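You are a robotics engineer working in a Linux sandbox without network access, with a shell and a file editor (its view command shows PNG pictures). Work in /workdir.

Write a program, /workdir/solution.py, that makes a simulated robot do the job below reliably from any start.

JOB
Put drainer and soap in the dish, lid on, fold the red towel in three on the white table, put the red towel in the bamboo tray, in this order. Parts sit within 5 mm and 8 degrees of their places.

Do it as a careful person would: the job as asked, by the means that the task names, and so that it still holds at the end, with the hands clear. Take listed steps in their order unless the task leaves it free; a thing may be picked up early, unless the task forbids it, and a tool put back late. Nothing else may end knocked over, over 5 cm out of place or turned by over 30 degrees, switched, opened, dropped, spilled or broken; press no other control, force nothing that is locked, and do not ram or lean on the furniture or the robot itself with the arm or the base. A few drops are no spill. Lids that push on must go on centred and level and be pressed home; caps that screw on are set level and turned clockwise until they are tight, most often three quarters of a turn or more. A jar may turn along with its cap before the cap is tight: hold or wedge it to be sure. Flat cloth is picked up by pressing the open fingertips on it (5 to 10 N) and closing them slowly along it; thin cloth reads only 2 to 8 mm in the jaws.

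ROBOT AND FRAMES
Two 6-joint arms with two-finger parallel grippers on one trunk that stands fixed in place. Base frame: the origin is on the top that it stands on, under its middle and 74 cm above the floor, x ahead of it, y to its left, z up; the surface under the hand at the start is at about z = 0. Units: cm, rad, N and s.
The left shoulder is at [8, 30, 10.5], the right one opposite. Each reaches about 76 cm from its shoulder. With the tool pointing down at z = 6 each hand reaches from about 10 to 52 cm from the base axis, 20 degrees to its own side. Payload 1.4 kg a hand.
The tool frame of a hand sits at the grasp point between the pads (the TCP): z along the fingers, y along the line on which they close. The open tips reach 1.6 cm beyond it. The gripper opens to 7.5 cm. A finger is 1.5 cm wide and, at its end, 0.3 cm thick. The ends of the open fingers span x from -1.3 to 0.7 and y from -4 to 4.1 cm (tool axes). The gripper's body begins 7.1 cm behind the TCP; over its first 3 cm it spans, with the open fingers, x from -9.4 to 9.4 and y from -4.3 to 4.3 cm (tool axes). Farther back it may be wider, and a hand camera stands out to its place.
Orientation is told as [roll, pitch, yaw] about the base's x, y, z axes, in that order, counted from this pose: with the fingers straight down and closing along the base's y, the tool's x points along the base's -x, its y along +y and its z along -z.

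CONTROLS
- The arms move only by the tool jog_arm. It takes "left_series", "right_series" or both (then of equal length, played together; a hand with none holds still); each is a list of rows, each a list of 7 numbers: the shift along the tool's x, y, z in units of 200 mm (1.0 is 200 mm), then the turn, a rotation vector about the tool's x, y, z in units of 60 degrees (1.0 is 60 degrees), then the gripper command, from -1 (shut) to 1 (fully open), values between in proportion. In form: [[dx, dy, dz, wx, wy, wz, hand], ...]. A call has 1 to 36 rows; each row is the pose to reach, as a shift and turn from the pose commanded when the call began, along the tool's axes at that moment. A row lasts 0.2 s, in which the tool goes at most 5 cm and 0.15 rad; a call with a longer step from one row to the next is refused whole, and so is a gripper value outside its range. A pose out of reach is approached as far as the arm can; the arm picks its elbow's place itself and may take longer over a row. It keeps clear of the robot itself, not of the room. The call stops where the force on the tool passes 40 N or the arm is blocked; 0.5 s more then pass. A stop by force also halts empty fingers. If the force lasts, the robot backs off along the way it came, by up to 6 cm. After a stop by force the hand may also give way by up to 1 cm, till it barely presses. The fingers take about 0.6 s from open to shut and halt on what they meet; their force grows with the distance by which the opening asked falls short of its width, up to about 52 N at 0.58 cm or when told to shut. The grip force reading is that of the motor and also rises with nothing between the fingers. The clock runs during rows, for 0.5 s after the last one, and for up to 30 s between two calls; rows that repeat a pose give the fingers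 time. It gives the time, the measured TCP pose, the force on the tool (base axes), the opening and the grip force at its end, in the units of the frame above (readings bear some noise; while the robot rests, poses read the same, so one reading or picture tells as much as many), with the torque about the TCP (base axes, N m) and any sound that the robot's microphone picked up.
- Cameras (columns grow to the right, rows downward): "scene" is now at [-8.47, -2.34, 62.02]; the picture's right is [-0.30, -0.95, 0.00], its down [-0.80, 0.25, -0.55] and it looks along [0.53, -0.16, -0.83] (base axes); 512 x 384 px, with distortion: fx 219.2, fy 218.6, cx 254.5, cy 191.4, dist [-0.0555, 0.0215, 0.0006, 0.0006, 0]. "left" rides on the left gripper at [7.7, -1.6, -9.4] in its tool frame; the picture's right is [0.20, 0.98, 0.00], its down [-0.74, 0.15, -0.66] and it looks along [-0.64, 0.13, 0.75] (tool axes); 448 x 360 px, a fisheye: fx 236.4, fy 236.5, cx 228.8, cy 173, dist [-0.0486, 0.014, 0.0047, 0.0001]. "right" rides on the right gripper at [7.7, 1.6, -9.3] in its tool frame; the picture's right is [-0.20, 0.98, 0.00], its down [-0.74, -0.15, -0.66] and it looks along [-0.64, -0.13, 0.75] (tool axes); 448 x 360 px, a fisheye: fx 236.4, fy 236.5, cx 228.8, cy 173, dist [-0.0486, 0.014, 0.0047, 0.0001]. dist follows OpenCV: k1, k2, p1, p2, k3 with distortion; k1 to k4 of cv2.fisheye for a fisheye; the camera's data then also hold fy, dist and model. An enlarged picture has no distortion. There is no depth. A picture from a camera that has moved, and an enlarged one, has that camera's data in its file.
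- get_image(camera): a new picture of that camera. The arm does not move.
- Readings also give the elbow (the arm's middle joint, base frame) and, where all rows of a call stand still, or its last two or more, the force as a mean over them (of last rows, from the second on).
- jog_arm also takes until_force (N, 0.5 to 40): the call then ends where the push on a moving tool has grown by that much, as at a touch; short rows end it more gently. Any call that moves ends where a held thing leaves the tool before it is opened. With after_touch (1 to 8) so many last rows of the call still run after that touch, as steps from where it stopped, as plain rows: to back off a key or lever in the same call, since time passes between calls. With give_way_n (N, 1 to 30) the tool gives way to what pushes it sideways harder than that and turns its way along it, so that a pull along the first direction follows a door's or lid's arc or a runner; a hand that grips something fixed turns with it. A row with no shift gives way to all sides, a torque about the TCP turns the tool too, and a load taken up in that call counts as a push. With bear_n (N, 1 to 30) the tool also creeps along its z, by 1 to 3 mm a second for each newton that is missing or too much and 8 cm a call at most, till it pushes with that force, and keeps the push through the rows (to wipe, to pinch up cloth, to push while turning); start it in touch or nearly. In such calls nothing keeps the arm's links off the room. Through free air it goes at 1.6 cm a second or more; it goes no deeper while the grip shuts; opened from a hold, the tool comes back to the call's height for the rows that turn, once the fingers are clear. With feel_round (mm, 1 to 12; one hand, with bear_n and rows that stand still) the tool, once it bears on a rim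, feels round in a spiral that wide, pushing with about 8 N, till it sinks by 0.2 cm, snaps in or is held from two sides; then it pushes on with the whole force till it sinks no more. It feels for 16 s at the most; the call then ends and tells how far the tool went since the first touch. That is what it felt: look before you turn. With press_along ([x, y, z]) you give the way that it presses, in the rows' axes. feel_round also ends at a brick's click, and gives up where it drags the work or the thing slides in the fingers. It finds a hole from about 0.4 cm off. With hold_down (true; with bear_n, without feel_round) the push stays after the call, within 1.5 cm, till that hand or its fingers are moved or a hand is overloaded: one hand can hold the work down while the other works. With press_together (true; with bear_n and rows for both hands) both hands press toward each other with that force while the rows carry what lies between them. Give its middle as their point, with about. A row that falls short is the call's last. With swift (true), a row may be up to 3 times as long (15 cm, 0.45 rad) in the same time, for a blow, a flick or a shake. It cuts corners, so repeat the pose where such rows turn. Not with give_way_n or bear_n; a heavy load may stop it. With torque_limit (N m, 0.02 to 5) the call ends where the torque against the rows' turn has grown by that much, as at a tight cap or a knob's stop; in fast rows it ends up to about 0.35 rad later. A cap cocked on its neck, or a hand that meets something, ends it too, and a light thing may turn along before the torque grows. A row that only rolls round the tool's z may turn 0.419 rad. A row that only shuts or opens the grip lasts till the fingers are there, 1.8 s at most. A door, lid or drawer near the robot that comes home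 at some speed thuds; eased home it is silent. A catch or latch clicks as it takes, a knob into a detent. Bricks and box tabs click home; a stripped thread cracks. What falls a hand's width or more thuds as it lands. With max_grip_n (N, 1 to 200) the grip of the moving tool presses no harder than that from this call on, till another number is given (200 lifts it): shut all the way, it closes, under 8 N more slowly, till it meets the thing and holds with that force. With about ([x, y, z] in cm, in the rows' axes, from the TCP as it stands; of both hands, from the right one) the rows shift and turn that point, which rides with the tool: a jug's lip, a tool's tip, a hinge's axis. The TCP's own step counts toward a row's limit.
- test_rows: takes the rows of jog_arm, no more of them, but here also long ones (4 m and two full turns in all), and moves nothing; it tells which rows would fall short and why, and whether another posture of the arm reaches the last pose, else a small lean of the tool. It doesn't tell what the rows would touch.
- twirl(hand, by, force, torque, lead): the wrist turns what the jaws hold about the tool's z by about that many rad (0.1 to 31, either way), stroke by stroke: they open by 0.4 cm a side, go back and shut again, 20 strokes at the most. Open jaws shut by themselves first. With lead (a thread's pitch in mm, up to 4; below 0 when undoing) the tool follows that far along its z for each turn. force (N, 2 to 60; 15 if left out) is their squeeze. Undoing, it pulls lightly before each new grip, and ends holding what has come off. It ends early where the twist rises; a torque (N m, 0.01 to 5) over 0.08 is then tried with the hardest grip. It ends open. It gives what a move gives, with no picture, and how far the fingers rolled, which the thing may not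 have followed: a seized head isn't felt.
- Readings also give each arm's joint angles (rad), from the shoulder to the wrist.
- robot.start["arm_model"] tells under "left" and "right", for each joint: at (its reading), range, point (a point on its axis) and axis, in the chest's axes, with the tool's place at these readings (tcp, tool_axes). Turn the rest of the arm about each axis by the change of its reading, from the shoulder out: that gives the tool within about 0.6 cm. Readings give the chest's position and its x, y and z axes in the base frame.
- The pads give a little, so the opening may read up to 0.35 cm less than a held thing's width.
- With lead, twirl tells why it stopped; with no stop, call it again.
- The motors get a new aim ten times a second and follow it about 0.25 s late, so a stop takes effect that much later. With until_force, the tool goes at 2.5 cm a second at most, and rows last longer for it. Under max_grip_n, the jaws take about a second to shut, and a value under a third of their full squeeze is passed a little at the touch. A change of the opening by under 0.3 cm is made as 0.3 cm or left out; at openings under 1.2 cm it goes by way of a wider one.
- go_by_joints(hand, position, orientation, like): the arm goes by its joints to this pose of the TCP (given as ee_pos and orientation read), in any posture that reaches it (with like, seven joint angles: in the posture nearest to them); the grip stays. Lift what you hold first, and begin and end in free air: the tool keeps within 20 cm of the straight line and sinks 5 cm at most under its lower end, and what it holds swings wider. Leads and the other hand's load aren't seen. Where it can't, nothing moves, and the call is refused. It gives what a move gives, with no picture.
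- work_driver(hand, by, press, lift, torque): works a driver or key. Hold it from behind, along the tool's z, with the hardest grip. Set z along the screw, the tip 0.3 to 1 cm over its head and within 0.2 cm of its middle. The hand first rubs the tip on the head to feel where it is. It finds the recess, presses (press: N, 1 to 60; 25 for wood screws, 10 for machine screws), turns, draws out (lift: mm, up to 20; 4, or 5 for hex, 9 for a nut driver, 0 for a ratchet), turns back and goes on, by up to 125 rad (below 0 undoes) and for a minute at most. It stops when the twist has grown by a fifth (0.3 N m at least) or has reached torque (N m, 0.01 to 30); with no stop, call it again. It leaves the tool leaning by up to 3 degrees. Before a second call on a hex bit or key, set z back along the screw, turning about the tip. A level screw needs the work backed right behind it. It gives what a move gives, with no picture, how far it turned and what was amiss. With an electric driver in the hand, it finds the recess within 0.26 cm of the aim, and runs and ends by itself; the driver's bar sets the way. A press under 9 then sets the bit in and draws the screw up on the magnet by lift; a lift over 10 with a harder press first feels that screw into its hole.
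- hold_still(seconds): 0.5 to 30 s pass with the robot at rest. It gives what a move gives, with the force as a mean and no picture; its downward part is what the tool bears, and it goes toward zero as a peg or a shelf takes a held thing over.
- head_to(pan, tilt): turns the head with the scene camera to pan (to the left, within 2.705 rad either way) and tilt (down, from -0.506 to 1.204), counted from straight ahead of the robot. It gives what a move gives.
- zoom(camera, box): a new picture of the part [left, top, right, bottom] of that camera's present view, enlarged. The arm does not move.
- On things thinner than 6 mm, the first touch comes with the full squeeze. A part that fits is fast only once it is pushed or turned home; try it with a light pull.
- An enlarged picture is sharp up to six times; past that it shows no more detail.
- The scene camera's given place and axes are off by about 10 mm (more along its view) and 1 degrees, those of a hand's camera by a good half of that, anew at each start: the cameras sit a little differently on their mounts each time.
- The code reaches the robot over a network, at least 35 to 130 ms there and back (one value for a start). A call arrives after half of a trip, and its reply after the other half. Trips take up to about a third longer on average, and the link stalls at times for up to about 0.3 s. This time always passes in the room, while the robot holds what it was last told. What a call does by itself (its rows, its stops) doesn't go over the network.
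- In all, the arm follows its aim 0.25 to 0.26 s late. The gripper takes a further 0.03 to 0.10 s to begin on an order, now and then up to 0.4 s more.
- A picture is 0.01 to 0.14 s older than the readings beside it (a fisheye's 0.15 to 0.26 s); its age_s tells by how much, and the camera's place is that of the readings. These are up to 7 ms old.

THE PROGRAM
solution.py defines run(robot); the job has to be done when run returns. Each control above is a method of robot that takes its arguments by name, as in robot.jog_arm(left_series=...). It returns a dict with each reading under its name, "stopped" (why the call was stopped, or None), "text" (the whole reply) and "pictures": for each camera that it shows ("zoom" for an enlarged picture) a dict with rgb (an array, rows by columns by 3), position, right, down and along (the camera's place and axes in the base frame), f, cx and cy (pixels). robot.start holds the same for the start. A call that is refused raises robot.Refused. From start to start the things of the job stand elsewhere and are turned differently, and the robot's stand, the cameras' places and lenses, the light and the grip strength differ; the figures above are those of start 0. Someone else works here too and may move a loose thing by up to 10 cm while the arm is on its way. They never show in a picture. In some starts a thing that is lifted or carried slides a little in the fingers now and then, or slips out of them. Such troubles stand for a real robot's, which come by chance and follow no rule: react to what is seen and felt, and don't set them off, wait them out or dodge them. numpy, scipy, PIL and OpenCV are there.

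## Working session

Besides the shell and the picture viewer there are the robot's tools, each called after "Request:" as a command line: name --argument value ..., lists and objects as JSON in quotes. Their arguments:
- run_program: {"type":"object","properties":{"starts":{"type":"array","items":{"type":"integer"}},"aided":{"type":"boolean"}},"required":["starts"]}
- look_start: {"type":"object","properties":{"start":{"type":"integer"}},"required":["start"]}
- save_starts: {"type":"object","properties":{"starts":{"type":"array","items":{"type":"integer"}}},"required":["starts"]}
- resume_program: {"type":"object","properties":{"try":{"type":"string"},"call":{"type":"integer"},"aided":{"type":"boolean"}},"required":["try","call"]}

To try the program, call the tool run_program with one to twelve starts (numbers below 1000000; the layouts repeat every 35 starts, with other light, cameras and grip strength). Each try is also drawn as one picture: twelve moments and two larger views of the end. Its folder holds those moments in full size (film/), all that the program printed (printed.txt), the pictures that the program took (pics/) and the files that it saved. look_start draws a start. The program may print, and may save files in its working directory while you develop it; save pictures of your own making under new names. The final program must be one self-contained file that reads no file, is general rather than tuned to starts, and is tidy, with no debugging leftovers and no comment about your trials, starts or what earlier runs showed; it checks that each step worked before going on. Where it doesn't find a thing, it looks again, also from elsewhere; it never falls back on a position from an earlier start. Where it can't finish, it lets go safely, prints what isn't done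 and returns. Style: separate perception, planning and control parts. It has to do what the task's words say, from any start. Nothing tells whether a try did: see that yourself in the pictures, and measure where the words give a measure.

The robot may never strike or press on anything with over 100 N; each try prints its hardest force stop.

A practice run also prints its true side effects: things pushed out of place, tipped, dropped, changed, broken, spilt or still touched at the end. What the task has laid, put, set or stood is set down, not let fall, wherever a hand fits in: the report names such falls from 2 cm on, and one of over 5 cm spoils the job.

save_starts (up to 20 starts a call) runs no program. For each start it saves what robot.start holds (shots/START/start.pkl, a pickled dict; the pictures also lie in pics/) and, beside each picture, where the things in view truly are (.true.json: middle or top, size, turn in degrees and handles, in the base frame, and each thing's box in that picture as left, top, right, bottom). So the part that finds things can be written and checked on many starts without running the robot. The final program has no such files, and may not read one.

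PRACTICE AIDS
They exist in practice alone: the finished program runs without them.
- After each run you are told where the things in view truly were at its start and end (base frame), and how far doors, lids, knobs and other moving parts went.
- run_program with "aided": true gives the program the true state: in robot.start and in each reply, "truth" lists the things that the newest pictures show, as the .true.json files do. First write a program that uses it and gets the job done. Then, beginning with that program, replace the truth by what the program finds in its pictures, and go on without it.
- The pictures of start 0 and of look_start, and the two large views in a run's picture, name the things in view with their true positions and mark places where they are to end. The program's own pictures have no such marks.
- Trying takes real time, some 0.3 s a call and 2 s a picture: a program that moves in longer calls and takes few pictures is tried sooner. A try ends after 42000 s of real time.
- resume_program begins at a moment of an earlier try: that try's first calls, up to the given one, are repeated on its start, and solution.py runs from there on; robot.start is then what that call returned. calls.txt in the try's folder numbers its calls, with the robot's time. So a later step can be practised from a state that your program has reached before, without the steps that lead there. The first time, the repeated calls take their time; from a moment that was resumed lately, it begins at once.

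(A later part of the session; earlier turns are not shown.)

```bash
cd /workdir/dev && cat src/62_job_towel.py src/70_run.py src/56_plan_tray.py
```

```text
# ======================================================================================================================
# The job: the towel
# ======================================================================================================================

class Sliding:
    """Slides the tray about by its rim, and back to where it stood."""

    def __init__(self, workplace):
        self.place, self.arms, self.eyes, self.scene = workplace, workplace.arms, workplace.eyes, workplace.scene
        self.home = None

    def slide(self, hand, grip, poses):
        if self.home is None:
            self.home = berth_of(poses[0])
        note('slide', hand, grip[0], np.arccos(-grip[1][2, 2]), berth_of(poses[0]), berth_of(poses[-1]))
        self.place.travel(hand, reaching(hand, raised(compose(poses[0], grip), HOVER + 1), 0.3), OPEN)
        offset = find_rim(self.eyes.look(hand), poses[0], tip_of(grip))
        position, rot = compose(poses[0], grip)
        for height in (2.2, 0.0):
            self.arms.settle({hand: (position + offset + height * UP, rot, RIM_OPENING)}, shift=0.8)
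        self.arms.set_jaws([hand], 0.0, max_grip_n=200)
        try:
            self.pull(hand, offset, poses)
        finally:
            self.arms.go({hand: self.arms.pose(hand)})
            self.arms.set_jaws([hand], RIM_OPENING)
            self.arms.go({hand: within_reach(hand, raised(self.arms.pose(hand), HOVER + 1))}, shift=1.5)

    def pull(self, hand, offset, poses):
        """Takes the tray along these poses, the held side just off the table; the readings are off by `offset`."""
        grip = compose(inverted((poses[0][0] + offset, poses[0][1])), self.arms.pose(hand))
        note('rim', self.arms.width(hand), grip[0])
        if abs(self.arms.width(hand) - RIM_WIDTH) > 0.5:
            raise Failed("the fingers did not close on the tray's rim")
        path = [compose((pose[0] + offset + 0.5 * UP, pose[1]), grip) for pose in poses]
        played = self.arms.track({hand: [within_reach(hand, pose) for pose in path]}, shift=2.0, turn=0.07, ease=True)
        self.scene.poses[TRAY] = poses[-1]
        if not played:
            raise Failed("the tray has slipped or caught")
        self.arms.insist(hand, within_reach(hand, raised(path[-1], -0.3)))
        note('slid', self.arms.pose(hand)[0] - path[-1][0], rotation_vector(self.arms.pose(hand)[1] @ path[-1][1].T), self.arms.width(hand), self.arms.reading[hand + '_wrist_force'])
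        self.arms.settle({hand: raised(path[-1], -0.5)})

    def astray(self):
        """How far the tray is from where it stood; a turn counts as much as it shifts the tray's ends."""
        if self.home is None:
            return 0.0
        change = way_to(self.scene, self.home)
        note('tray off', change[:2], np.degrees(change[2]))
        return max(distance(change, (0, 0)), abs(change[2]) * TRAY.half[0])

    def put_back(self):
        for good_enough in (1.5, 2.0, 2.5, 3.0, 3.5, 3.5, np.inf):
            self.place.survey((TRAY,))
            slide = self.astray() > good_enough and slide_to(self.scene, self.home)
            if not slide:
                break
            with suppress(Failed):
                self.slide(*slide)
        if self.astray() > 4.0:
            raise Failed("the tray does not stand where it stood")


class Folding:
    """Spreads the towel, folds it in three and lays it in the tray."""

    def __init__(self, workplace, sliding):
        self.place, self.arms, self.eyes, self.scene = workplace, workplace.arms, workplace.eyes, workplace.scene
        self.sliding = sliding
        self.hold, self.yaw = None, 0.0  # how the hands hold the towel, and abreast of which heading
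        self.dropped = []  # where they last let go of it
        self.folded = None  # once it is folded: the heading toward its lowest edge
        self.head = None  # where the head's camera saw it from
        self.doubted = False  # whether a hand's camera has just failed to find it

    def run(self):
        """Looks at the towel and does whatever it needs next, until it lies folded in the tray."""
        setbacks = 0
        for _ in range(24):
            try:
                towel = self.look()
                if self.stowed(towel):
                    return
                self.advance(towel, setbacks)
                setbacks = 0
            except Failed as reason:
                note('failed', reason)
                setbacks += 1
                self.let_go()
        raise Failed("the towel does not lie folded in the tray")

    def stowed(self, towel):
        return self.folded is not None and towel.outside(self.scene.poses[TRAY]) < 0.15 and towel.is_stack(leeway=1.5)

    def advance(self, towel, setbacks):
        """Does the next step. After several setbacks in a row, it turns to other ways than the best one."""
        on_table = towel.outside(self.scene.poses[TRAY]) > 0.9
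        if self.folded is not None and towel.is_stack() and on_table and setbacks < 5:
            return self.stow(towel)
        slide = on_table and setbacks < 2 and plan_clearing(self.scene)
        if slide:
            return self.sliding.slide(*slide)
        moves, self.folded = list(itertools.islice(self.options(towel), max(setbacks, 1))), None
        if not moves:
            raise Failed("the towel's corners are out of reach")
        return self.fold(moves[-1]) if moves[-1].stroke is FOLD else self.spread(moves[-1])

    def options(self, towel):
        """Ways to go on, the best first. A towel that has been lifted before is least tangled where it hung lowest."""
        loose = towel.corners_clear_of(self.dropped)
        yield from plan_folds(towel, self.scene)
        yield from plan_spreads(towel.open_edges() + towel.likely_edges(loose), self.scene)
        yield from plan_tugs(loose, self.scene)
        yield from plan_tugs(towel.corners, self.scene)

    def look(self):
        self.scene.poses = {shape: self.scene.poses[shape] for shape in (TRAY, LID)}
        self.place.survey((), (TRAY, LID))
        self.scene.poses[DISH] = standing(self.scene.poses[LID][0], yaw_of(self.scene.poses[LID]))
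        if len(self.scene.cloth) < 10:
            raise Failed("the towel is nowhere to be seen")
        middle = (self.scene.cloth.min(0) + self.scene.cloth.max(0)) / 2
        view = self.eyes.enlarge("scene", self.eyes.look("scene"), middle + (self.scene.cloth - middle) * 1.35)
        towel, self.head = Towel(view, middle), view.position
        keep_towel(view, towel)
        return towel

    def spread(self, move):
        self.take(move)
        self.stroke(move.site, move.stroke)
        self.release(0.0)

    def lower_edge(self, site, reach):
        marks = at_height(at_site(site, *every((-reach - 5, reach + 5), (-reach - 14, reach + 14)).T), 0.0)
        return lower_edge(self.eyes.enlarge("scene", self.eyes.look("scene"), marks), site, reach)

    def fold(self, move):
        """Lets the hanging towel's lower edge settle on the table, then lays the rest to and fro over it."""
        self.take(move)
        for _ in range(3):
            self.stroke(move.site, TOUCH_DOWN, FIRST_LAYER + ZIGZAG)
            edge = self.lower_edge(move.site, 7.0)
            if edge is not None:
                self.stroke(edge, FIRST_LAYER, ZIGZAG)
                settled = self.lower_edge(edge, 3.0)
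                self.stroke(edge if settled is None else settled, ZIGZAG)
                self.folded = self.yaw + np.pi
                return self.release(0.5)
        raise Failed("the towel's lower edge does not lie straight")

    def stow(self, towel):
        """Lays the folded towel in the tray or, if that is out of reach, fetches it."""
        middle, along, _, width = towel.box()
        across = self.folded + wrap(along + np.pi / 2 - self.folded, np.pi)
        move, slide = plan_stow(np.array([*middle, across, width - 0.5]), self.scene)
        if slide:
            return self.sliding.slide(*slide)
        self.take(move)
        self.stroke(move.site, LAY_IN)
        self.release(0.5, 6.0)

    def take(self, move):
        """Pinches the cloth up with each hand; a hand that comes up empty tries again."""
        pinches = dict(move.pinches)
        for hand, pinch in pinches.items():
            note('pinch', hand, pinch.spot, np.arccos(-pinch.rot[2, 2]), pinch.cost)
            self.place.travel(hand, inverse(hand, *hover_pose(hand, pinch, CLOTH_HOVER)), OPEN)
        self.hold, self.yaw = move.hold, move.yaw
        for tries_left in (2, 1, 0):
            self.arms.settle({hand: (*hover_pose(hand, pinch, 3.0 + pinch.nip.rise / 2), pinch.nip.opening)
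                              for hand, pinch in pinches.items()})
            pinches = {hand: self.aimed(hand, pinch) for hand, pinch in pinches.items()}
            self.press(pinches)
            note('pressed', {hand: (tip_of(self.arms.pose(hand)) - at_height(pinch.spot, 0), self.arms.reading[hand + '_wrist_force']) for hand, pinch in pinches.items()})
            keep_hands(self.eyes, pinches, 'pressed')
            self.arms.set_jaws(pinches, 0.0)
            self.arms.follow({hand: [hover_pose(hand, pinch, height) for height in (1.0, LIFTED)]
                              for hand, pinch in pinches.items()}, shift=2.5)
            for hand in pinches:
                self.arms.check_aim(hand)
            note('lifted', {hand: self.arms.width(hand) for hand in pinches})
            keep_hands(self.eyes, pinches, 'lifted')
            pinches = {hand: pinch for hand, pinch in pinches.items()
                       if self.arms.width(hand) < (pinch.nip if tries_left else AT_EDGE).thickness}
            if not pinches:
                self.doubted = False
                return
        raise Failed("the fingers get no hold of the towel")

    def aimed(self, hand, pinch):
        """The pinch, moved to where the hand's own camera shows its place on the cloth."""
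        view = self.eyes.look(hand)
        if pinch.nip is AT_STACK:
            tip, score = find_end(view, pinch.corner)
        else:
            tip, _, score = find_corner(view, pinch.corner.tip, pinch.corner.inward, reach=3.0 + pinch.nip.rise / 3)
            note('flat', hand, tip - pinch.corner.tip)
            tip = seen_twice(tip, view.position, pinch.corner.tip, self.head, pinch.nip.rise)
        note('aimed', hand, tip - pinch.corner.tip, score)
        if score < 0.45 and not self.doubted:
            self.doubted = True
            raise Failed("the towel is not where it was seen")
        if score < 0.75:
            return pinch
        return replace(pinch, corner=replace(pinch.corner, tip=tip), spot=pinch.spot + tip - pinch.corner.tip)

    def press(self, pinches):
        """Sets the open fingers on the cloth; at a stack, the outer one slides under its edge before they press."""
        paths = {}
        for hand, pinch in pinches.items():
            above = self.arms.overshoot(hand, hover_pose(hand, pinch, pinch.nip.height + 1.2))
            touching = within_reach(hand, raised(above, -1.2))
            force = 4.0 if pinch.nip.slide else pinch.nip.press
            paths[hand] = [above, above, touching, pressing(hand, touching, force)]
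        self.arms.follow(paths, shift=1.1, max_grip_n=200)
        goals = {hand: slid_under(hand, pinch, self.arms.pose(hand))
                 for hand, pinch in pinches.items() if pinch.nip.slide}
        if goals:
            self.arms.settle(goals, shift=0.8)
            self.arms.go({hand: pressing(hand, self.arms.aim[hand], pinches[hand].nip.press) for hand in goals})

    def stroke(self, site, legs, later=()):
        """Plays the legs of a stroke at a site, in postures from which the later ones can follow."""
        paths = plan_stroke(self.hold, self.arms.aim, self.yaw, site, [*legs, *later], rigid_things(self.scene))
        if paths is None:
            raise Failed("the arms cannot lay the towel there")
        self.yaw = site[2]
        for leg in paths[:len(legs)]:
            played = self.arms.track(leg, shift=4.0, ease=True)
            keep_scene(self.eyes, site, 'leg')
            if not played or min(map(self.arms.width, leg)) < AT_EDGE.thickness:
                raise Failed("the towel has slipped or caught")

    def release(self, ahead, opening=5.0):
        """Opens the fingers while moving on by this share of the opening, so that none drags the cloth; lifts them."""
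        hands, self.hold = list(self.hold.grips), None
        if any(self.arms.opening[hand] == 0 and self.arms.width(hand) > AT_EDGE.thickness for hand in hands):
            self.dropped = [tip_of(self.arms.pose(hand)) for hand in hands]
        ways = {hand: withdrawal(hand, self.arms.aim[hand], self.yaw, ahead * opening, rigid_things(self.scene))
                for hand in hands}
        self.arms.follow({hand: [(*pose, opening) for pose in way] for hand, way in ways.items()})
        keep_hands(self.eyes, hands, 'released')

    def let_go(self):
        """After a mishap: lays down whatever the fingers still hold, as flat as it will go."""
        if self.hold is None:
            return
        if self.hold.half < 0:
            self.hold, self.yaw = self.hold.turned_round(), wrap(self.yaw + np.pi)
        for rank in RANKS:
            tips = np.array([tip_of(self.arms.pose(hand)) for hand in self.hold.grips])
            if tips[:, 2].max() < 8:
                break
            slack = replace(self.hold, half=0.4 * distance(tips[0], tips[-1]), hanging=LOOSE, landing=LOOSE)
            site = spread_sites(self.scene)[rank]
            for leg in plan_stroke(slack, self.arms.aim, self.yaw, site, SPREAD, rigid_things(self.scene)) or ():
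                self.yaw = site[2]
                if not self.arms.follow(leg, shift=4.0, ease=True):
                    break
        self.release(0.0)


# ======================================================================================================================
# The job as a whole
# ======================================================================================================================

class Job:
    """Takes the steps in their order and tells what is left undone."""

    def __init__(self, robot):
        self.place = Workplace(robot)
        self.undone = []

    def attempt(self, step, what):
        try:
            step()
        except Failed as reason:
            self.undone.append(f"{what}: {reason}")
            return False
        return True

    def run(self):
        if not self.attempt(self.place.begin, "the whole job"):
            return self.undone
        if self.attempt(self.assemble_dish, "the soap dish, and so the towel"):
            lid = self.place.scene.poses[LID]
            self.attempt(self.put_towel_away, "the towel")
            self.attempt(partial(self.check_lid, lid), "the soap dish")
        self.attempt(self.place.park, "drawing the hands back")
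        return self.undone

    def assemble_dish(self):
        self.place.survey(THINGS)
        Assembly(self.place).run()
        note('PARTS', [truth_error(s) for s in Assembly.ORDER])

    def put_towel_away(self):
        sliding = Sliding(self.place)
        folding = Folding(self.place, sliding)
        for _ in range(2):
            try:
                folding.run()
            finally:
                self.attempt(sliding.put_back, "putting the tray back")
            if folding.stowed(folding.look()):
                return
        raise Failed("it does not stay folded in the tray")

    def check_lid(self, seated):
        """If the lid is not where it was put on, sees whether the dish went with it, and else puts it on again."""
        scene, assembly = self.place.scene, Assembly(self.place)
        self.place.survey((LID,))
        if distance(scene.poses[LID][0], seated[0]) > 2.0:
            self.place.survey((LID, DISH))
            scene.poses.update({shape: scene.seat(shape) for shape in (DRAINER, SOAP)})
            if not assembly.still_seated(LID):
                assembly.run(seated=2)


def run(robot):
    undone = Job(robot).run()
    note('END', undone)
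    print("Not done: " + "; ".join(undone) + "." if undone else "The job is done.")


# ======================================================================================================================
# Planning: the tray
# ======================================================================================================================
# Only two hands keep the folded towel flat, and one of them can't reach the tray where it stands. So the tray is slid
# to a berth, which is a site that heads across it toward the robot, and is slid back with the towel in it.

STACK_HALF = np.array([9.0, 15.5])
BERTH_HALF = TRAY.half[::-1]
SQUARE = np.array([point for point in square_grid((0, 0), 1, 0.25).reshape(-1, 2)
                   if np.abs(point).max() == 1 or not np.any(point % 0.5)])
SLIDING_COST = 1.5
RIM_WIDTH, RIM_OPENING, RIM_HOLD = 0.9, 3.2, 1.55
RIM_HALF = TRAY.half - RIM_WIDTH / 2
RIM = np.array([(x, side * RIM_HALF[1], 0.0) for side in (-1, 1) for x in np.linspace(-14, 14, 9)] +
               [(side * RIM_HALF[0], y, np.pi / 2) for side in (-1, 1) for y in np.linspace(-8, 8, 5)])


def tray_room(scene, sites):
    """For each berth, the tray's gap to the robot and other rigid things; it may jut out over the table's edge."""
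    points = at_site(sites[:, None], *(SQUARE * BERTH_HALF).T)
    things = rigid_things(scene, (TRAY,)).gap(at_height(points, -20.0), np.zeros(len(SQUARE)))
    return np.minimum(things, np.minimum(body_gap(points) - 1.5, table_margin(scene.table, points) + 6).min(-1))


def stack_gap(stacks, sites):
    """For each site of the folded towel and each berth, the gap between towel and tray."""
    offsets = at_site(stacks[:, None, None], *(SQUARE * STACK_HALF).T) - sites[:, None, :2]
    along = direction(sites[:, None, 2])
    beyond = np.abs(np.stack([(offsets * along).sum(-1), (offsets * normal(along)).sum(-1)], -1)) - BERTH_HALF
    return (np.linalg.norm(hinge(beyond), axis=-1) + np.minimum(beyond.max(-1), 0)).min(-1)


def berth_of(tray):
    return np.append(tray[0][:2], yaw_of(tray) + np.pi / 2)


def way_to(scene, sites):
    """The shift and turn that take the tray to a berth, or to each of an array of them."""
    change = sites - berth_of(scene.poses[TRAY])
    return at_height(change, wrap(change[..., 2], np.pi))


def berths(scene):
    """Berths that both hands can reach, and what it costs to slide the tray there."""
    now = berth_of(scene.poses[TRAY])
    changes = every(range(-54, 55, 3), range(-54, 55, 3), np.radians(range(-84, 85, 12)))
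    sites, cost = now + changes, distance(changes, (0, 0)) / 30 + np.abs(changes[:, 2]) + SLIDING_COST * changes.any(1)
    to_robot = heading(sites) + np.pi
    sites[:, 2] = to_robot + wrap(sites[:, 2] - to_robot, np.pi)
    reach = np.max([distance(at_site(sites, LAY_IN[0][0][0], SIDE[hand] * CARRY_HALF), arm_base(hand))
                    for hand in HANDS], 0)
    near = (reach < np.where(cost > 0, 71, 74)) & (reach > 50 * (cost > 0))
    sites, cost, reach = sites[near], cost[near], reach[near]
    room = np.where(cost > 0, tray_room(scene, sites), 5.0)
    room_halfway = tray_room(scene, sites - way_to(scene, sites) / 2)
    cost += 0.08 * hinge(reach - 62) + 0.3 * hinge(3.5 - room) + 0.2 * hinge(-room_halfway)
    sites, cost = sites[room > 1.5], cost[room > 1.5]
    ranks = np.unique((np.linspace(0, 1, 500, endpoint=False) ** 1.5 * len(cost)).astype(int))[:len(cost)]
    return sites[np.argsort(cost)[ranks]], np.sort(cost)[ranks]


def stow_costs(scene, stacks, spare):
    """The berths, and for each site of the folded towel and each of them how awkward it is to stow it that way."""
    sites, cost = berths(scene)
    gap = stack_gap(stacks, sites) - spare - 1.2 * (cost >= SLIDING_COST)
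    gap_halfway = stack_gap(stacks, sites - way_to(scene, sites) / 2)
    cost = cost + 0.2 * hinge(2.5 - gap) + 1.5 * hinge(1 - gap) + 0.3 * hinge(-gap_halfway)
    for hand in HANDS:
        spots = at_site(stacks, STACK_HALF[0] - AT_STACK.depth, SIDE[hand] * CARRY_HALF)
        take = pinch_costs(hand, spots, stacks[:, 2], AT_STACK, rigid_things(scene, (TRAY,)))[1]
        lay = np.stack([laying_strain(hand, sites, grip) for grip in tool_axes(FLIPS)], -1)
        cost += (take.reshape(len(stacks), 1, len(FLIPS), -1).min(-1) + lay).min(-1)
    return sites, cost


def laying_strain(hand, sites, grips):
    return (strain(hand, sites, [LAY_IN[0][0], LAY_IN[1][0]], CARRY_HALF, grips, HANGING) +
            strain(hand, sites, LAY_IN[1][-1:], CARRY_HALF, grips, REACHING))


def tray_path(scene, berth, stack=None):
    """Berths along a free way from where the tray is to this one, or None."""
    now, change, shares = berth_of(scene.poses[TRAY]), way_to(scene, berth), np.linspace(0, 1, 13)[:, None]
    for bulge, lag in itertools.product((0, 4, -4, 8, -8, 12, -12), (0, 0.3, -0.3)):
        detour = np.append(bulge * direction(heading(change) + np.pi / 2), lag)
        path = now + shares * change + np.sin(np.pi * shares) * detour
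        room = np.minimum(tray_room(scene, path), np.inf if stack is None else stack_gap(stack[None], path)[0] + 0.5)
        if room.min() >= min(room[0], room[-1], 2.0) - 0.3:
            return path
    return None


def plan_slide(scene, path):
    """The hand, its grip on the rim and the tray's poses as far along the path as that grip takes it; or None."""
    spots, yaws, tilts = (np.array(column) for column in zip(*itertools.product(RIM, (0, np.pi), TILTS)))
    rots = tool_axes(spots[:, 2] + yaws, tilts)
    tcps, obstacles = tcp_for(at_height(spots, RIM_HOLD), rots), rigid_things(scene, (TRAY,))
    poses = [standing(site, yaw_of(scene.poses[TRAY]) + site[2] - path[0, 2]) for site in path]
    cloth = distance(placed(at_height(spots, 0.0), poses[0])[:, None], scene.cloth).min(1, initial=10.0)
    options = []
    for hand in HANDS:
        cost = 2 * tilts ** 2 + 0.05 * distance(spots, (0, 0)) + 0.3 * hinge(4 - cloth)
        cost[obstacles.clearance(hand, compose(raised(poses[0], HOVER), (tcps, rots)), OPEN, 0.02) < 1] = np.inf
        worst = np.zeros(len(cost))
        for count, pose in enumerate(poses, 1):
            tools = compose(pose, (tcps, rots))
            tight = 4 * hinge(0.3 - pose_room(hand, *tools)) + 1.5 * falls_short(hand, tools, 1.5, 1.0)
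            worst = np.maximum(worst, np.where(obstacles.clearance(hand, tools, RIM_OPENING) > 1.5, tight, np.inf))
            best, rest = (cost + worst).argmin(), len(poses) - count
            total = cost[best] + worst[best] + 2 * (rest > 0) + 0.3 * rest
            if count > 4 and np.isfinite(total):
                options.append((total, hand, (tcps[best], rots[best]), poses[:count]))
    return min(options, key=lambda option: option[0])[1:] if options else None


def slide_to(scene, berth, stack=None):
    path = tray_path(scene, berth, stack)
    return None if path is None else plan_slide(scene, path)


def plan_clearing(scene):
    """A slide that takes the tray away from where the towel is best spread; None if there is little to gain."""
    others = {shape: pose for shape, pose in scene.poses.items() if shape is not TRAY}
    site = spread_sites(replace(scene, poses=others))[0]
    changes = every(range(-20, 21, 2), range(-20, 21, 2), np.radians(range(-24, 25, 12)))
    sites, now = berth_of(scene.poses[TRAY]) + changes, len(changes) // 2
    gap = stack_gap(np.array([[*at_site(site, ahead, 0), site[2]] for ahead in (-5, -19)]), sites).min(0)
    room = tray_room(scene, sites)
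    cost = distance(changes, (0, 0)) / 10 + 1.5 * np.abs(changes[:, 2]) + hinge(8 - gap)
    cost += 2 * hinge(min(room[now], 4) - room)
    best = np.argsort(cost)[:60:6]
    return next(filter(None, (slide_to(scene, site) for site in sites[best[cost[best] < cost[now] - 3]])), None)


def plan_stow(stack, scene):
    """Lifts the folded towel by the long edge that its site heads to and lays it in the tray.

    The stack's fourth number is its width. Gives the move and, if the tray has to come to its site first, the slide.
    """
    sites, costs = stow_costs(scene, stack[None, :3], 0.0)
    spots = {hand: Corner(at_site(stack, stack[3] / 2, SIDE[hand] * CARRY_HALF), stack[2] + np.pi) for hand in HANDS}
    for index in np.argsort(costs[0])[:12]:
        site, slide = sites[index], None
        if costs[0, index] > 12:
            break
        if np.abs(way_to(scene, site)).max() > 1e-6:
            slide = slide_to(scene, site, stack[:3])
            if not slide:
                continue
        then = replace(scene, poses={**scene.poses, TRAY: standing(site, site[2] + np.pi / 2)})
        pinches = best_pair(*(ranked_pinches(hand, spots[hand], 0, AT_STACK, rigid_things(scene, (TRAY,)),
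                                             later=partial(laying_strain, hand, site[None])) for hand in HANDS))
        if not pinches:
            continue
        hold = Hold(grips_of(pinches), CARRY_HALF, HANGING, REACHING)
        for move in first_workable(then, pinches, stack[2], hold, [site], LAY_IN):
            note('stow', costs[0, index], site, [np.arccos(-p.rot[2, 2]) for p in pinches.values()])
            return move, slide
    raise Failed("the hands cannot bring towel and tray together")
```

```bash
cd /workdir/dev && cat src/54_plan_towel.py src/45_towel.py
```

```text
# ======================================================================================================================
# Planning: handling the towel
# ======================================================================================================================
# The hands work abreast along the heading of a site. A stroke is a list of legs, each played without a stop, and a leg
# is a list of marks (ahead, height) for the fingertips.

@dataclass(frozen=True)
class Nip:
    """A way of pinching an edge of the cloth, `inset` from its corner, which may stand up by as much as `rise`.

    The outer finger leans down and lands `beyond` the edge; the hand moves inward by `slide`, presses and shuts. The
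    jaws then read at least `thickness`.
    """
    opening: float = 4.8
    beyond: float = 1.0
    lean: float = 0.09
    inset: float = 0.0
    rise: float = 0.0
    slide: float = 0.0
    press: float = 10.0
    thickness: float = 0.15

    @property
    def depth(self):
        return self.opening / 2 - self.beyond

    @property
    def height(self):
        return self.opening / 2 * np.sin(self.lean)


AT_CORNER = Nip(beyond=1.1, inset=2.0, rise=4.0)
AT_EDGE = Nip(inset=1.6)
AT_STACK = Nip(opening=7.0, beyond=1.0, lean=0.2, slide=1.8, press=5.0, thickness=0.75)
SPREAD_HALF, FOLD_HALF = WIDTH / 2 - AT_CORNER.inset + 1.1, WIDTH / 2 - AT_EDGE.inset - 0.2
CARRY_HALF = -11.5
LIFTED, CLOTH_HOVER = 4.0, 6.5

SPREAD = [[(-6, 38)], [(3, 47.5)], [(-2, 42.5), (-13, 36.5), (-26, 23), (-23, 5)]]
TOUCH_DOWN = [[(-2, 46.5)], [(1.5, 43), (9.5, 38.5), (15, 36)]]
FIRST_LAYER = [[(14.2, 30.5)]]
ZIGZAG = [[(10.2, 28.8), (-3.9, 14.8)], [(1.8, 14.0), (6.1, 12.1), (9.4, 8.9), (11.7, 3.1)]]
FOLD = TOUCH_DOWN + FIRST_LAYER + ZIGZAG
LAY_IN = [[(-7, 20)], [(-7, 13), (-2.5, 9), (2, 5.6), (3.5, 4)]]
TUG = [[(-8, 38)], [(4, 51)], [(-1, 45), (-26, 15), (-27, 5)]]
SPREAD_ENDS = [SPREAD[1][0], *SPREAD[2][-2:]]

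FLIPS, TILTS = np.array([-np.pi / 2, np.pi / 2]), np.arange(-0.7, 0.71, 0.1)
SITES = every(range(10, 62, 2), range(-30, 42, 2), np.radians(range(-70, 71, 10)))
RANKS = [0, 3, 10, 30, 60]  # which of the sites, sorted by cost, are worked out in full
SWINGS = every(np.arange(-2.04, 2.1, 0.12), np.arange(-0.9, 0.91, 0.15), np.arange(-0.8, 0.81, 0.2))
SWUNG = turn_about(2, SWINGS[:, 2]) @ turn_about(0, SWINGS[:, 1]) @ turn_about(1, SWINGS[:, 0])
FEW_SWINGS = np.all(np.abs(wrap(SWINGS, np.array([0.36, 0.3, 0.4]))) < 0.01, 1) & (np.abs(SWINGS[:, 1:]).max(1) < 0.7)
# The cost of swinging the tool about the held edge, about the line of travel and about the vertical.
LOOSE, HANGING = np.array([0.01, 0.1, 0.1]), np.array([0.01, 0.6, 0.3])
LANDING, REACHING = np.array([3.0, 5.0, 5.0]), np.array([0.6, 5.0, 5.0])


@dataclass
class Pinch:
    """Where a hand takes the cloth, and the tool's orientation: as it is there, and as it is to be in a site's axes."""
    corner: Corner
    spot: np.ndarray
    outward: float
    rot: np.ndarray
    grip: np.ndarray
    nip: Nip
    cost: float


@dataclass
class Hold:
    """Cloth in the hands: each tool's orientation in a site's axes, and how far to the site's left the left hand is."""
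    grips: dict
    half: float
    hanging: np.ndarray
    landing: np.ndarray

    def turned_round(self):
        """The same hold, told for a site that heads the other way."""
        grips = {hand: turn_about(2, np.pi) @ grip for hand, grip in self.grips.items()}
        return replace(self, grips=grips, half=-self.half)


def rigid_things(scene, without=()):
    return Obstacles(replace(scene, cloth=np.zeros((0, 3))), without)


def pinch_costs(hand, spots, outward, nip, obstacles):
    """For places and the headings of the outer finger: the tool's possible orientations, and how awkward each is."""
    flips, tilts = every(FLIPS, TILTS).T
    rots = (turn_about(2, outward) @ turn_about(1, nip.lean))[..., None, :, :] @ tool_axes(flips, tilts)
    tcps = tcp_for(at_height(spots, nip.height)[..., None, :], rots)
    gaps = obstacles.clearance(hand, (tcps, rots), nip.opening)
    allowed = gaps > 0.8
    for step in (2.5 * UP, at_height(-nip.slide * direction(outward), 0.0)[..., None, :]):
        allowed &= pose_room(hand, tcps + step, rots) > 0.03
    cost = 0.5 * np.abs(tilts) + 2 * tilts ** 2 + 0.5 * hinge(2.5 - gaps)
    cost += 3 * hinge(0.25 - pose_room(hand, tcps, rots))
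    for farther in (1.0, 2.2):
        cost += 0.3 * falls_short(hand, (tcps, rots), farther, 2.0)
    return rots, np.where(allowed, cost, np.inf)


def strain(hand, sites, marks, half, grips, stiffness):
    """For each site, how far the tool has to swing from its grip to get to these marks."""
    rots = turn_about(2, sites[:, 2])[:, None] @ SWUNG[FEW_SWINGS] @ grips[..., None, :, :]
    total = 0.0
    for ahead, height in marks:
        tips = at_height(at_site(sites, ahead, SIDE[hand] * half), height)
        room = pose_room(hand, tcp_for(tips[:, None], rots), rots)
        total += (SWINGS[FEW_SWINGS] ** 2 @ stiffness + 2 * hinge(0.25 - room) + 20 * (room < 0.08)).min(1)
        total += sum(0.15 * hinge(19 - distance(tips, arm_base(either))) for either in HANDS)
    return total


def steer(hand, start, tips, yaws, grip, stiffness, obstacles, others):
    """Poses along a path of the fingertips that keep the arm in reach and clear, and that turn smoothly; or None."""
    layers, last, total = [], inverse(hand, *start)[None], np.zeros(1)
    last_turn = Rotation.from_matrix(start[1]).as_quat()[None]
    for tip, yaw, weights, other in zip(tips, yaws, stiffness, others):
        options, cost = turn_about(2, yaw) @ SWUNG @ grip, SWINGS ** 2 @ weights
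        joints = inverse(hand, tcp_for(tip, options), options)
        keep = np.flatnonzero(joint_room(joints) > 0.08)
        keep = keep[np.argsort(cost[keep])[:500]]
        centres, radii = spheres = arm_spheres(hand, joints[keep])
        gaps = [own_gap(spheres) - 1.5, sphere_gap(spheres, other) - 2.5, (centres[:, 9:-6, 2] - radii[9:-6]).min(-1),
                obstacles.gap(centres[:, 9:-6], radii[9:-6])]
        cost[keep] += 0.04 * hinge(3 - gaps[-1])
        keep = keep[np.min(gaps, 0) > 1.0]
        if not len(keep):
            return None
        turn = Rotation.from_matrix(options[keep]).as_quat()
        through = total + (2 * np.arccos(np.clip(np.abs(turn @ last_turn.T), 0, 1))) ** 2
        through[np.abs(joints[keep, None] - last).max(-1) > 1.3] = np.inf
        total, last, last_turn = through.min(1) + cost[keep], joints[keep], turn
        layers.append((options[keep], through.argmin(1)))
    pick, chosen = total.argmin(), []
    for options, came_from in reversed(layers):
        chosen.append(options[pick])
        pick = came_from[pick]
    return [(tcp_for(tip, rot), rot) for tip, rot in zip(tips, reversed(chosen))] if np.isfinite(total.min()) else None


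def plan_stroke(hold, poses, yaw, site, stroke, obstacles):
    """For each leg of a stroke, the paths of the hands, which start at these poses and with this heading; or None."""
    tips = np.array([tip_of(poses[hand]) for hand in hold.grips])
    last = np.array([*tips.mean(0)[:2], yaw, np.sign(hold.half) * distance(tips[0], tips[-1]) / 2, tips[:, 2].max()])
    legs = []
    for marks in stroke:
        stations = [last] + [np.array([*at_site(site, ahead, 0), site[2], hold.half, z]) for ahead, z in marks]
        change = stations[1] - last
        if change[4] > 12:
            stations.insert(1, last + change * [0.3, 0.3, 0.4, 0.4, max(0.42, 13 / change[4])])
        steps = np.linalg.norm(np.diff(stations, axis=0) * [1, 1, 14, 1, 1], axis=1)
        legs.append(resample(stations, (steps / 4).astype(int) + 1))
        last = stations[-1]
    stations, paths = np.concatenate(legs), {}
    stiffness = [hold.hanging] * (len(stations) - 1) + [hold.landing]
    for hand, grip in hold.grips.items():
        other = other_hand(hand)
        if other in paths:
            others = [arm_spheres(other, inverse(other, *pose)) for pose in paths[other]]
        else:
            joints = OUT_OF_THE_WAY if other in hold.grips else inverse(other, *poses[other])
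            others = [arm_spheres(other, joints)] * len(stations)
        tips = at_height(at_site(stations, 0, SIDE[hand] * stations[:, 3]), stations[:, 4])
        paths[hand] = steer(hand, poses[hand], tips, stations[:, 2], grip, stiffness, obstacles, others)
        if paths[hand] is None:
            return None
    ends = np.cumsum([0] + [len(leg) for leg in legs])
    return [{hand: path[first:last] for hand, path in paths.items()} for first, last in zip(ends, ends[1:])]


def floor_room(scene, sites, near, far, only=None):
    """For each site, the free table round a towel that lies from `near` to `far`; or only its gap to one thing."""
    ahead, across = every(np.linspace(near, far, 4), np.linspace(-WIDTH / 2, WIDTH / 2, 6)).T
    points = at_site(sites[:, None], ahead, across)
    obstacles = rigid_things(scene, [shape for shape in scene.poses if only and shape is not only])
    room = obstacles.gap(at_height(points, -20.0), np.zeros(len(ahead)))
    return room if only else np.minimum(room, np.minimum(body_gap(points), table_margin(scene.table, points)).min(-1))


def reach_guess(sites, marks):
    """A quick measure of how far sites are out of both arms' easy reach."""
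    reaches = np.array([distance(at_site(sites, ahead, SIDE[hand] * FOLD_HALF), arm_base(hand))
                        for hand in HANDS for ahead in marks])
    return 0.1 * hinge(reaches - 48).max(0) + hinge(reaches - 60).max(0) + 0.3 * hinge(19 - reaches).max(0)


def spread_sites(scene):
    """Sites for spreading the towel with its far edge there, the best first."""
    cost = reach_guess(SITES, (0, -24)) + 0.3 * SITES[:, 2] ** 2 + (distance(SITES, (48, 0)) / 30) ** 2
    sites, cost = SITES[cost < 4], cost[cost < 4]
    room = floor_room(scene, sites, -12, 3)
    cost += 0.2 * hinge(3 - room) + 0.6 * hinge(1 - room) + 0.1 * hinge(-floor_room(scene, sites, -30, -12))
    room = floor_room(scene, sites, -32, -12, DISH)
    cost += 0.3 * hinge(1.5 - room) + hinge(-1 - room) + 0.15 * hinge(1 - floor_room(scene, sites, 3, 8, DISH))
    sites, cost = sites[np.argsort(cost)[:250]], np.sort(cost)[:250]
    for hand in HANDS:
        for ahead in (-3, 0, 3):
            spots = at_site(sites, ahead - AT_EDGE.depth, SIDE[hand] * FOLD_HALF)
            cost += np.minimum(pinch_costs(hand, spots, sites[:, 2], AT_EDGE, rigid_things(scene))[1].min(-1), 5) / 3
        cost += strain(hand, sites, SPREAD_ENDS, SPREAD_HALF, tool_axes(0.0), LOOSE)
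    note('spread site', sites[cost.argmin()], cost.min())
    return sites[np.argsort(cost)]


def fold_sites(scene, grips, near):
    """Sites for folding the towel with its lowest edge there, the best first."""
    cost = reach_guess(SITES, (13, -3)) + 0.3 * SITES[:, 2] ** 2 + (distance(SITES, near) / 30) ** 2
    cost += 5 * hinge(np.abs(wrap(SITES[:, 2] - heading(SITES[:, :2] + (8, 0)))) - 1.0)
    sites, cost = SITES[cost < 4], cost[cost < 4]
    room = floor_room(scene, sites, -2, 18)
    cost += 0.25 * hinge(3 - room) + hinge(1 - room) + 0.2 * hinge(-floor_room(scene, sites, -6, -2))
    sites, cost = sites[np.argsort(cost)[:1800:3]], np.sort(cost)[:1800:3]
    stacks = np.column_stack([at_site(sites, STACK_HALF[0] - 0.5, 0), sites[:, 2] + np.pi])
    cost += np.minimum(stow_costs(scene, stacks, 1.5)[1].min(1), 12) / 2
    sites, cost = sites[np.argsort(cost)[:250]], np.sort(cost)[:250]
    for hand, grip in grips.items():
        cost += strain(hand, sites, [TOUCH_DOWN[0][0], (17, 35), (-5, 13)], FOLD_HALF, grip, HANGING)
        cost += strain(hand, sites, [(10, 2.6), (14, 2.6)], FOLD_HALF, grip, LANDING) / 2
    note('fold site', sites[cost.argmin()], cost.min())
    return sites[np.argsort(cost)]


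def hover_pose(hand, pinch, height):
    joints = reaching(hand, (tcp_for(at_height(pinch.spot, height), pinch.rot), pinch.rot), 0.5)
    if joints is None:
        raise Failed(f"the {hand} hand cannot reach the towel")
    return forward(hand, joints)


def slid_under(hand, pinch, touching):
    """The pose in which the outer finger, which touches the table, has slid inward."""
    goal = hover_pose(hand, replace(pinch, spot=pinch.spot - pinch.nip.slide * direction(pinch.outward)), 0.0)
    now, then = (fingertips(pose, pinch.nip.opening)[:, 2].min() for pose in (touching, goal))
    return raised(goal, now - then)


def withdrawal(hand, pose, yaw, onward, obstacles):
    """A hand's way out of the cloth.

    It goes onward while the fingers open, the lower one keeping its height, then back and up, as steeply as it takes to
    keep clear of things.
    """
    def way_back(rise):
        return [within_reach(hand, (position + step + by * unit(rise * UP - rot[:, 2]), rot)) for by in (2.4, 4.8, 7)]

    def room(way):
        return np.minimum(obstacles.clearance(hand, map(np.array, zip(*way)), 0.0, room=0.0), 2.0).sum()

    position, rot = pose
    step = onward * rot[:, 1] * np.sign(rot[:2, 1] @ direction(yaw))
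    step[2] = hinge(-step[2])
    opening = [within_reach(hand, (position + share * step, rot)) for share in (0.1, 0.45, 0.8, 1, 1, 1)]
    return opening + max(map(way_back, (0.3, 0.8, 2.0, 20.0)), key=room)


def ranked_pinches(hand, corner, side, nip, obstacles, askew=np.zeros(1), later=lambda grips: 0.0):
    """Ways to take an edge at its left (side 1) or right (-1) end, seen from within, or between (0); the best first.

    The fingers may be turned toward the corner by the angles `askew`; `later` tells the cost of going on with a grip.
    """
    outward = corner.inward + np.pi - side * np.pi / 4
    spot = at_site(np.append(corner.tip, outward), -nip.depth, -side * nip.inset)
    rots, costs = pinch_costs(hand, spot, outward + side * askew, nip, obstacles)
    grips = turn_about(2, np.pi * (side == -SIDE[hand])) @ turn_about(1, -nip.lean) @ turn_about(2, -outward) @ rots
    rots, grips, costs = rots.reshape(-1, 3, 3), grips.reshape(-1, 3, 3), (costs + 1.5 * askew[:, None] ** 2).ravel()
    costs += later(grips)
    return [Pinch(corner, spot, outward, rots[k], grips[k], nip, costs[k])
            for k in np.argsort(costs)[:70] if np.isfinite(costs[k])]


def best_pair(lefts, rights):
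    """The best pinches of both hands with which the arms keep clear of each other, or None."""
    if not lefts or not rights:
        return None
    left, right = (arm_spheres(hand, [inverse(hand, *hover_pose(hand, pinch, 2.0)) for pinch in pinches], OPEN)
                   for hand, pinches in zip(HANDS, (lefts, rights)))
    gaps = sphere_gap((left[0][:, None], left[1]), right)
    costs = np.add.outer(*([pinch.cost for pinch in pinches] for pinches in (lefts, rights))) + 0.8 * hinge(4.5 - gaps)
    first, second = np.unravel_index(np.where(gaps > 2.5, costs, np.inf).argmin(), gaps.shape)
    return dict(left=lefts[first], right=rights[second]) if gaps.max() > 2.5 else None


@dataclass
class Move:
    """The hands, abreast of heading `yaw`, take the towel by these pinches and lay it down at a site by a stroke."""
    pinches: dict
    yaw: float
    hold: Hold
    site: np.ndarray
    stroke: list


def first_workable(scene, pinches, yaw, hold, sites, stroke):
    """Yields the move to the first of these sites that the arms can get to, if there is one."""
    poses = {hand: hover_pose(hand, pinches[hand], LIFTED) if hand in pinches else forward(hand, PARKED)
             for hand in HANDS}
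    for site in sites:
        if plan_stroke(hold, poses, yaw, site, stroke, rigid_things(scene)):
            yield Move(pinches, yaw, hold, site, stroke)
            return


def grips_of(pinches):
    return {hand: pinch.grip for hand, pinch in pinches.items()}


def corner_pinches(hand, corner, side, site, obstacles):
    """Ways to take a corner from which the hand can go on to spread the towel at this site."""
    def later(grips):
        return strain(hand, site[None], SPREAD_ENDS, SPREAD_HALF, grips, LOOSE)

    return ranked_pinches(hand, corner, side, AT_CORNER, obstacles, np.radians([-15, 0, 15, 30, 45]), later)


def abreast(pinches):
    return site_between(*(pinches[hand].spot for hand in HANDS))[2]


def plan_spreads(edges, scene):
    """Yields moves that lift the towel by both ends of one of these edges and lay it down with its other end flat."""
    def awkwardness(pair):
        return sum(pinch.cost for pinch in pair.values()) + 2 * abs(abreast(pair) - sites[0, 2] - 0.2)

    sites, obstacles = spread_sites(scene)[RANKS], rigid_things(scene)
    for first, second in edges[:3]:
        pairs = [best_pair(*(corner_pinches(hand, *end, sites[0], obstacles) for hand, end in zip(HANDS, ends)))
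                 for ends in itertools.permutations([(first, -1), (second, 1)])]
        for pinches in sorted(filter(None, pairs), key=awkwardness):
            hold = Hold(grips_of(pinches), SPREAD_HALF, LOOSE, LOOSE)
            yield from first_workable(scene, pinches, abreast(pinches), hold, sites, SPREAD)


def plan_tugs(corners, scene):
    """Yields moves that lift the towel by one of these corners and draw it out, so that it comes to lie anew."""
    sites, obstacles = spread_sites(scene)[RANKS[::2]], rigid_things(scene)
    options = [(hand, pinch) for corner in corners for hand in HANDS for side in (-1, 1)
               for pinch in corner_pinches(hand, corner, side, sites[0], obstacles)[:1]]
    for hand, pinch in sorted(options, key=lambda option: option[1].cost - 3 * option[1].corner.quality)[:4]:
        hold = Hold({hand: pinch.grip}, 0.0, LOOSE, LOOSE)
        yield from first_workable(scene, {hand: pinch}, sites[0, 2], hold, sites, TUG)


def plan_folds(towel, scene):
    """Yields moves that lift the towel by a short edge that lies open and lay it down in three layers."""
    for right, left in towel.open_edges():
        edge = site_between(left.tip, right.tip)
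        corners = replace(left, inward=edge[2] - 0.75 * np.pi), replace(right, inward=edge[2] + 0.75 * np.pi)
        options = [ranked_pinches(hand, corner, SIDE[hand], AT_EDGE, rigid_things(scene))
                   for hand, corner in zip(HANDS, corners)]
        pinches = abs(edge[2]) < 1.5 and best_pair(*options)
        if pinches:
            hold = Hold(grips_of(pinches), FOLD_HALF, HANGING, LANDING)
            sites = fold_sites(scene, hold.grips, at_site(edge, -22, 0))[RANKS]
            yield from first_workable(scene, pinches, edge[2], hold, sites, FOLD)


# ======================================================================================================================
# Perception: the towel
# ======================================================================================================================

CLOTH = 0.3
WIDTH, LENGTH = 30.0, 45.3


def cloth_map(view, grid, height):
    """For points of a level plane: 1 where the picture shows the towel, -1 where something bright, else 0."""
    red = colour_mask(view.rgb, "red")
    brightness = view.rgb.max(-1)
    limit = np.where(ndimage.maximum_filter(view.hidden | np.zeros_like(red), 41), 0.3, 0.15)
    unknown = ndimage.binary_dilation(~red & (brightness < limit * np.percentile(brightness, 90)), iterations=1)
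    signs = np.where(red, 1.0, np.where(unknown, 0.0, -1.0)).astype(np.float32)
    points = at_height(grid, height)
    return sample(signs, view.project(points)) * view.sees(points).astype(np.float32)


def find_corner(view, guess, inward, height=CLOTH, reach=3.0):
    """The towel's corner near a guess: its tip, the heading that halves it and how well a wedge fits there (0 to 1)."""
    radius = 3.2

    def best_wedge(centre, reach, step, middles, spreads):
        grid, offsets = square_grid(centre, reach + radius, step), square_grid((0, 0), radius, step)
        signs, out = cloth_map(view, grid, height), np.linalg.norm(offsets, axis=-1)
        fits = []
        for middle, spread in itertools.product(middles, spreads):
            beyond = np.abs(wrap(heading(offsets) - middle)) - spread
            band = (out < radius) & (out * np.sin(np.minimum(np.abs(beyond), np.pi / 2)) < 0.9)
            inside, outside = band & (beyond < 0), band & (beyond > 0)
            wedge = (inside / inside.sum() - outside / outside.sum()).astype(np.float32) / 2
            _, score, _, (column, row) = cv2.minMaxLoc(cv2.matchTemplate(signs, wedge, cv2.TM_CCORR))
            fits.append((grid[row + len(offsets) // 2, column + len(offsets) // 2], middle, score))
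        return max(fits, key=lambda fit: fit[2])

    tip, middle, _ = best_wedge(guess, reach, 0.2, inward + np.radians(np.arange(-36, 37, 9)), np.radians([38, 45]))
    return best_wedge(tip, 0.6, 0.1, middle + np.radians([-6, -3, 0, 3, 6]), np.radians([36, 41, 45, 50]))


@dataclass
class Corner:
    """A point of the towel's outline that juts out. `inward` halves it; `quality` is 1 for a flat, square corner."""
    tip: np.ndarray
    inward: float
    quality: float = 1.0
    index: int = 0


class Towel:
    """The lying towel as one picture shows it: its outline (anticlockwise, in even steps) and its corners."""

    STEP, GRAIN = 0.5, 0.25

    def __init__(self, view, near, height=CLOTH):
        grid = square_grid(near, 40, self.GRAIN)
        red = ndimage.binary_fill_holes(ndimage.binary_closing(cloth_map(view, grid, height) > 0, iterations=2))
        smooth = ndimage.binary_opening(red).astype(np.uint8)
        contours, _ = cv2.findContours(smooth, cv2.RETR_EXTERNAL, cv2.CHAIN_APPROX_NONE)
        contour = max(contours, key=cv2.contourArea, default=None)
        self.area = 0.0 if contour is None else cv2.contourArea(contour) * self.GRAIN ** 2
        if self.area < 60:
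            raise Failed("the towel does not show")
        cells = ndimage.gaussian_filter1d(contour[::-1, 0].astype(float), 1.0, axis=0, mode="wrap")
        length = np.append(0, np.cumsum(np.linalg.norm(np.diff(cells, axis=0), axis=1))) * self.GRAIN
        cells = np.stack([np.interp(np.arange(0, length[-1], self.STEP), length, column) for column in cells.T], 1)
        self.outline = grid[0, 0] + cells * self.GRAIN
        self.middle = grid[red].mean(0)
        inner = ndimage.binary_erosion(red, iterations=3)
        shade = np.log(sample(view.rgb[..., 0].copy(), view.project(at_height(grid, height))) + 0.03)
        slope = ndimage.gaussian_gradient_magnitude(shade, 1.0) / self.GRAIN
        self.inside, self.creases = grid[inner], np.clip(slope[inner] / 0.3, 0, 1)
        self.corners = self.find_corners()

    def creased(self, points, reach):
        """How creased the cloth is within reach of these points, from 0 to 1."""
        near = distance(self.inside[:, None], np.reshape(points, (-1, 2))).min(1) < reach
        return self.creases[near].mean() if near.any() else 1.0

    def stretch(self, first, last):
        """The part of the outline that leads from one index to another."""
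        return self.outline[(first + np.arange((last - first) % len(self.outline) + 1)) % len(self.outline)]

    def find_corners(self, span=8):
        ahead, behind = (unit(np.roll(self.outline, by, 0) - self.outline) for by in (-span, span))
        angle = (heading(behind) - heading(ahead)) % (2 * np.pi)
        corners = []
        for index in np.flatnonzero((angle == ndimage.minimum_filter1d(angle, 2 * span, mode="wrap")) & (angle < 2.5)):
            sides = self.stretch(index + 2, index + span), self.stretch(index - span, index - 2)[::-1]
            first, second = (heading(side[-1] - side[0]) for side in sides)
            spread, tip = (second - first) % (2 * np.pi), self.outline[index]
            flaws = [(spread - np.pi / 2) / 0.7, (angle[index] - spread) / 0.6, self.creased(tip, 4.5) / 0.6]
            corners.append(Corner(tip, heading(ahead[index]) + angle[index] / 2, np.exp(-np.dot(flaws, flaws)), index))
        return corners

    def corners_clear_of(self, places):
        """The corners that lie well away from the line between two places, or from one."""
        line = np.linspace(places[0], places[-1], 9) if places else []
        return [corner for corner in self.corners if all(distance(corner.tip, point) > 12 for point in line)]

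    def likely_edges(self, corners):
        """Pairs of these corners that may be the two ends of a short edge, the likeliest first."""
        rated = []
        for first, second in itertools.permutations(corners, 2):
            edge, apart = self.stretch(first.index, second.index), distance(first.tip, second.tip)
            if 13 < apart < WIDTH + 3 and len(edge) < len(self.outline) / 2:
                score = first.quality + second.quality + max(first.quality, second.quality) + 2 * apart / WIDTH
                score -= 2 * self.creased(edge[::4], 3.0) + max(len(edge) * self.STEP - WIDTH - 3, 0) / 6
                rated.append((score, first, second))
        return [pair for _, *pair in sorted(rated, key=lambda entry: -entry[0])]

    def open_edges(self):
        """The short edges that lie straight and flat with both their corners."""
        edges = []
        for first, second in self.likely_edges(self.corners):
            along = unit(second.tip - first.tip)
            bow = np.abs((self.stretch(first.index, second.index) - first.tip) @ normal(along)).max()
            skews = wrap(np.array([first.inward, second.inward]) - heading(along) - np.radians([45, 135]))
            square = np.abs(skews).max() < 0.35 and min(first.quality, second.quality) > 0.6
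            if square and bow < 3.0 and distance(first.tip, second.tip) > WIDTH - 2.6:
                edges.append((first, second))
        return edges

    def box(self):
        """The least rectangle round the towel: its middle, the heading of its length, its length and its width."""
        middle, size, degrees = cv2.minAreaRect(self.outline.astype(np.float32))
        return np.array(middle), np.radians(degrees) + (size[0] < size[1]) * np.pi / 2, max(size), min(size)

    def is_stack(self, leeway=1.0):
        _, _, length, width = self.box()
        flaws = (length - WIDTH - 1) / 3.5, (width - LENGTH / 3 - 2) / 3.5, (1 - self.area / (length * width)) / 0.17
        return np.abs(flaws).max() < leeway

    def outside(self, tray):
        """The share of the towel that lies outside the tray."""
        local = placed(at_height(self.inside, 0.0), inverted(tray))[:, :2]
        return np.any(np.abs(local) > TRAY.half, 1).mean()


def seen_twice(near, near_eye, far, far_eye, highest):
    """Where a point is that a near and a far camera place differently on the table, since it stands up from there."""
    near_slope, far_slope = ((place - eye[:2]) / eye[2] for place, eye in ((near, near_eye), (far, far_eye)))
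    apart = near_slope - far_slope
    return near - near_slope * np.clip((near - far) @ apart / (apart @ apart + 0.16), 0, highest)


def find_end(view, end, reach=3.0):
    """The middle of the folded towel's end in a hand's picture, and how clearly it shows (0 to 1)."""
    ahead, across = np.meshgrid(np.arange(-reach - 1, reach + 1.01, 0.1), np.arange(-2.5, 2.6, 0.25))
    signs = cloth_map(view, at_site(np.append(end.tip, end.inward + np.pi), ahead, across), 0.5)
    profile = signs.sum(0) / (np.abs(signs).sum(0) + 1)
    fall = np.convolve(profile, np.append(-np.ones(10), np.ones(10)) / 20, "valid")
    return end.tip - (ahead[0, 10 + fall.argmax()] - 0.05) * direction(end.inward), fall.max()


def lower_edge(view, site, reach):
    """The site of the edge that trails on the table under the hanging towel, or None if it does not lie straight."""
    found = [find_corner(view, at_site(site, 0, side * WIDTH / 2), site[2] - side * np.pi / 4, reach=reach)
             for side in SIDE.values()]
    (left, _, left_score), (right, _, right_score) = found
    note('lower edge', site, site_between(left, right), distance(left, right), left_score, right_score)
    straight = min(left_score, right_score) > 0.78 and abs(distance(left, right) - WIDTH + 0.5) < 2.2
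    return site_between(left, right) if straight else None
```

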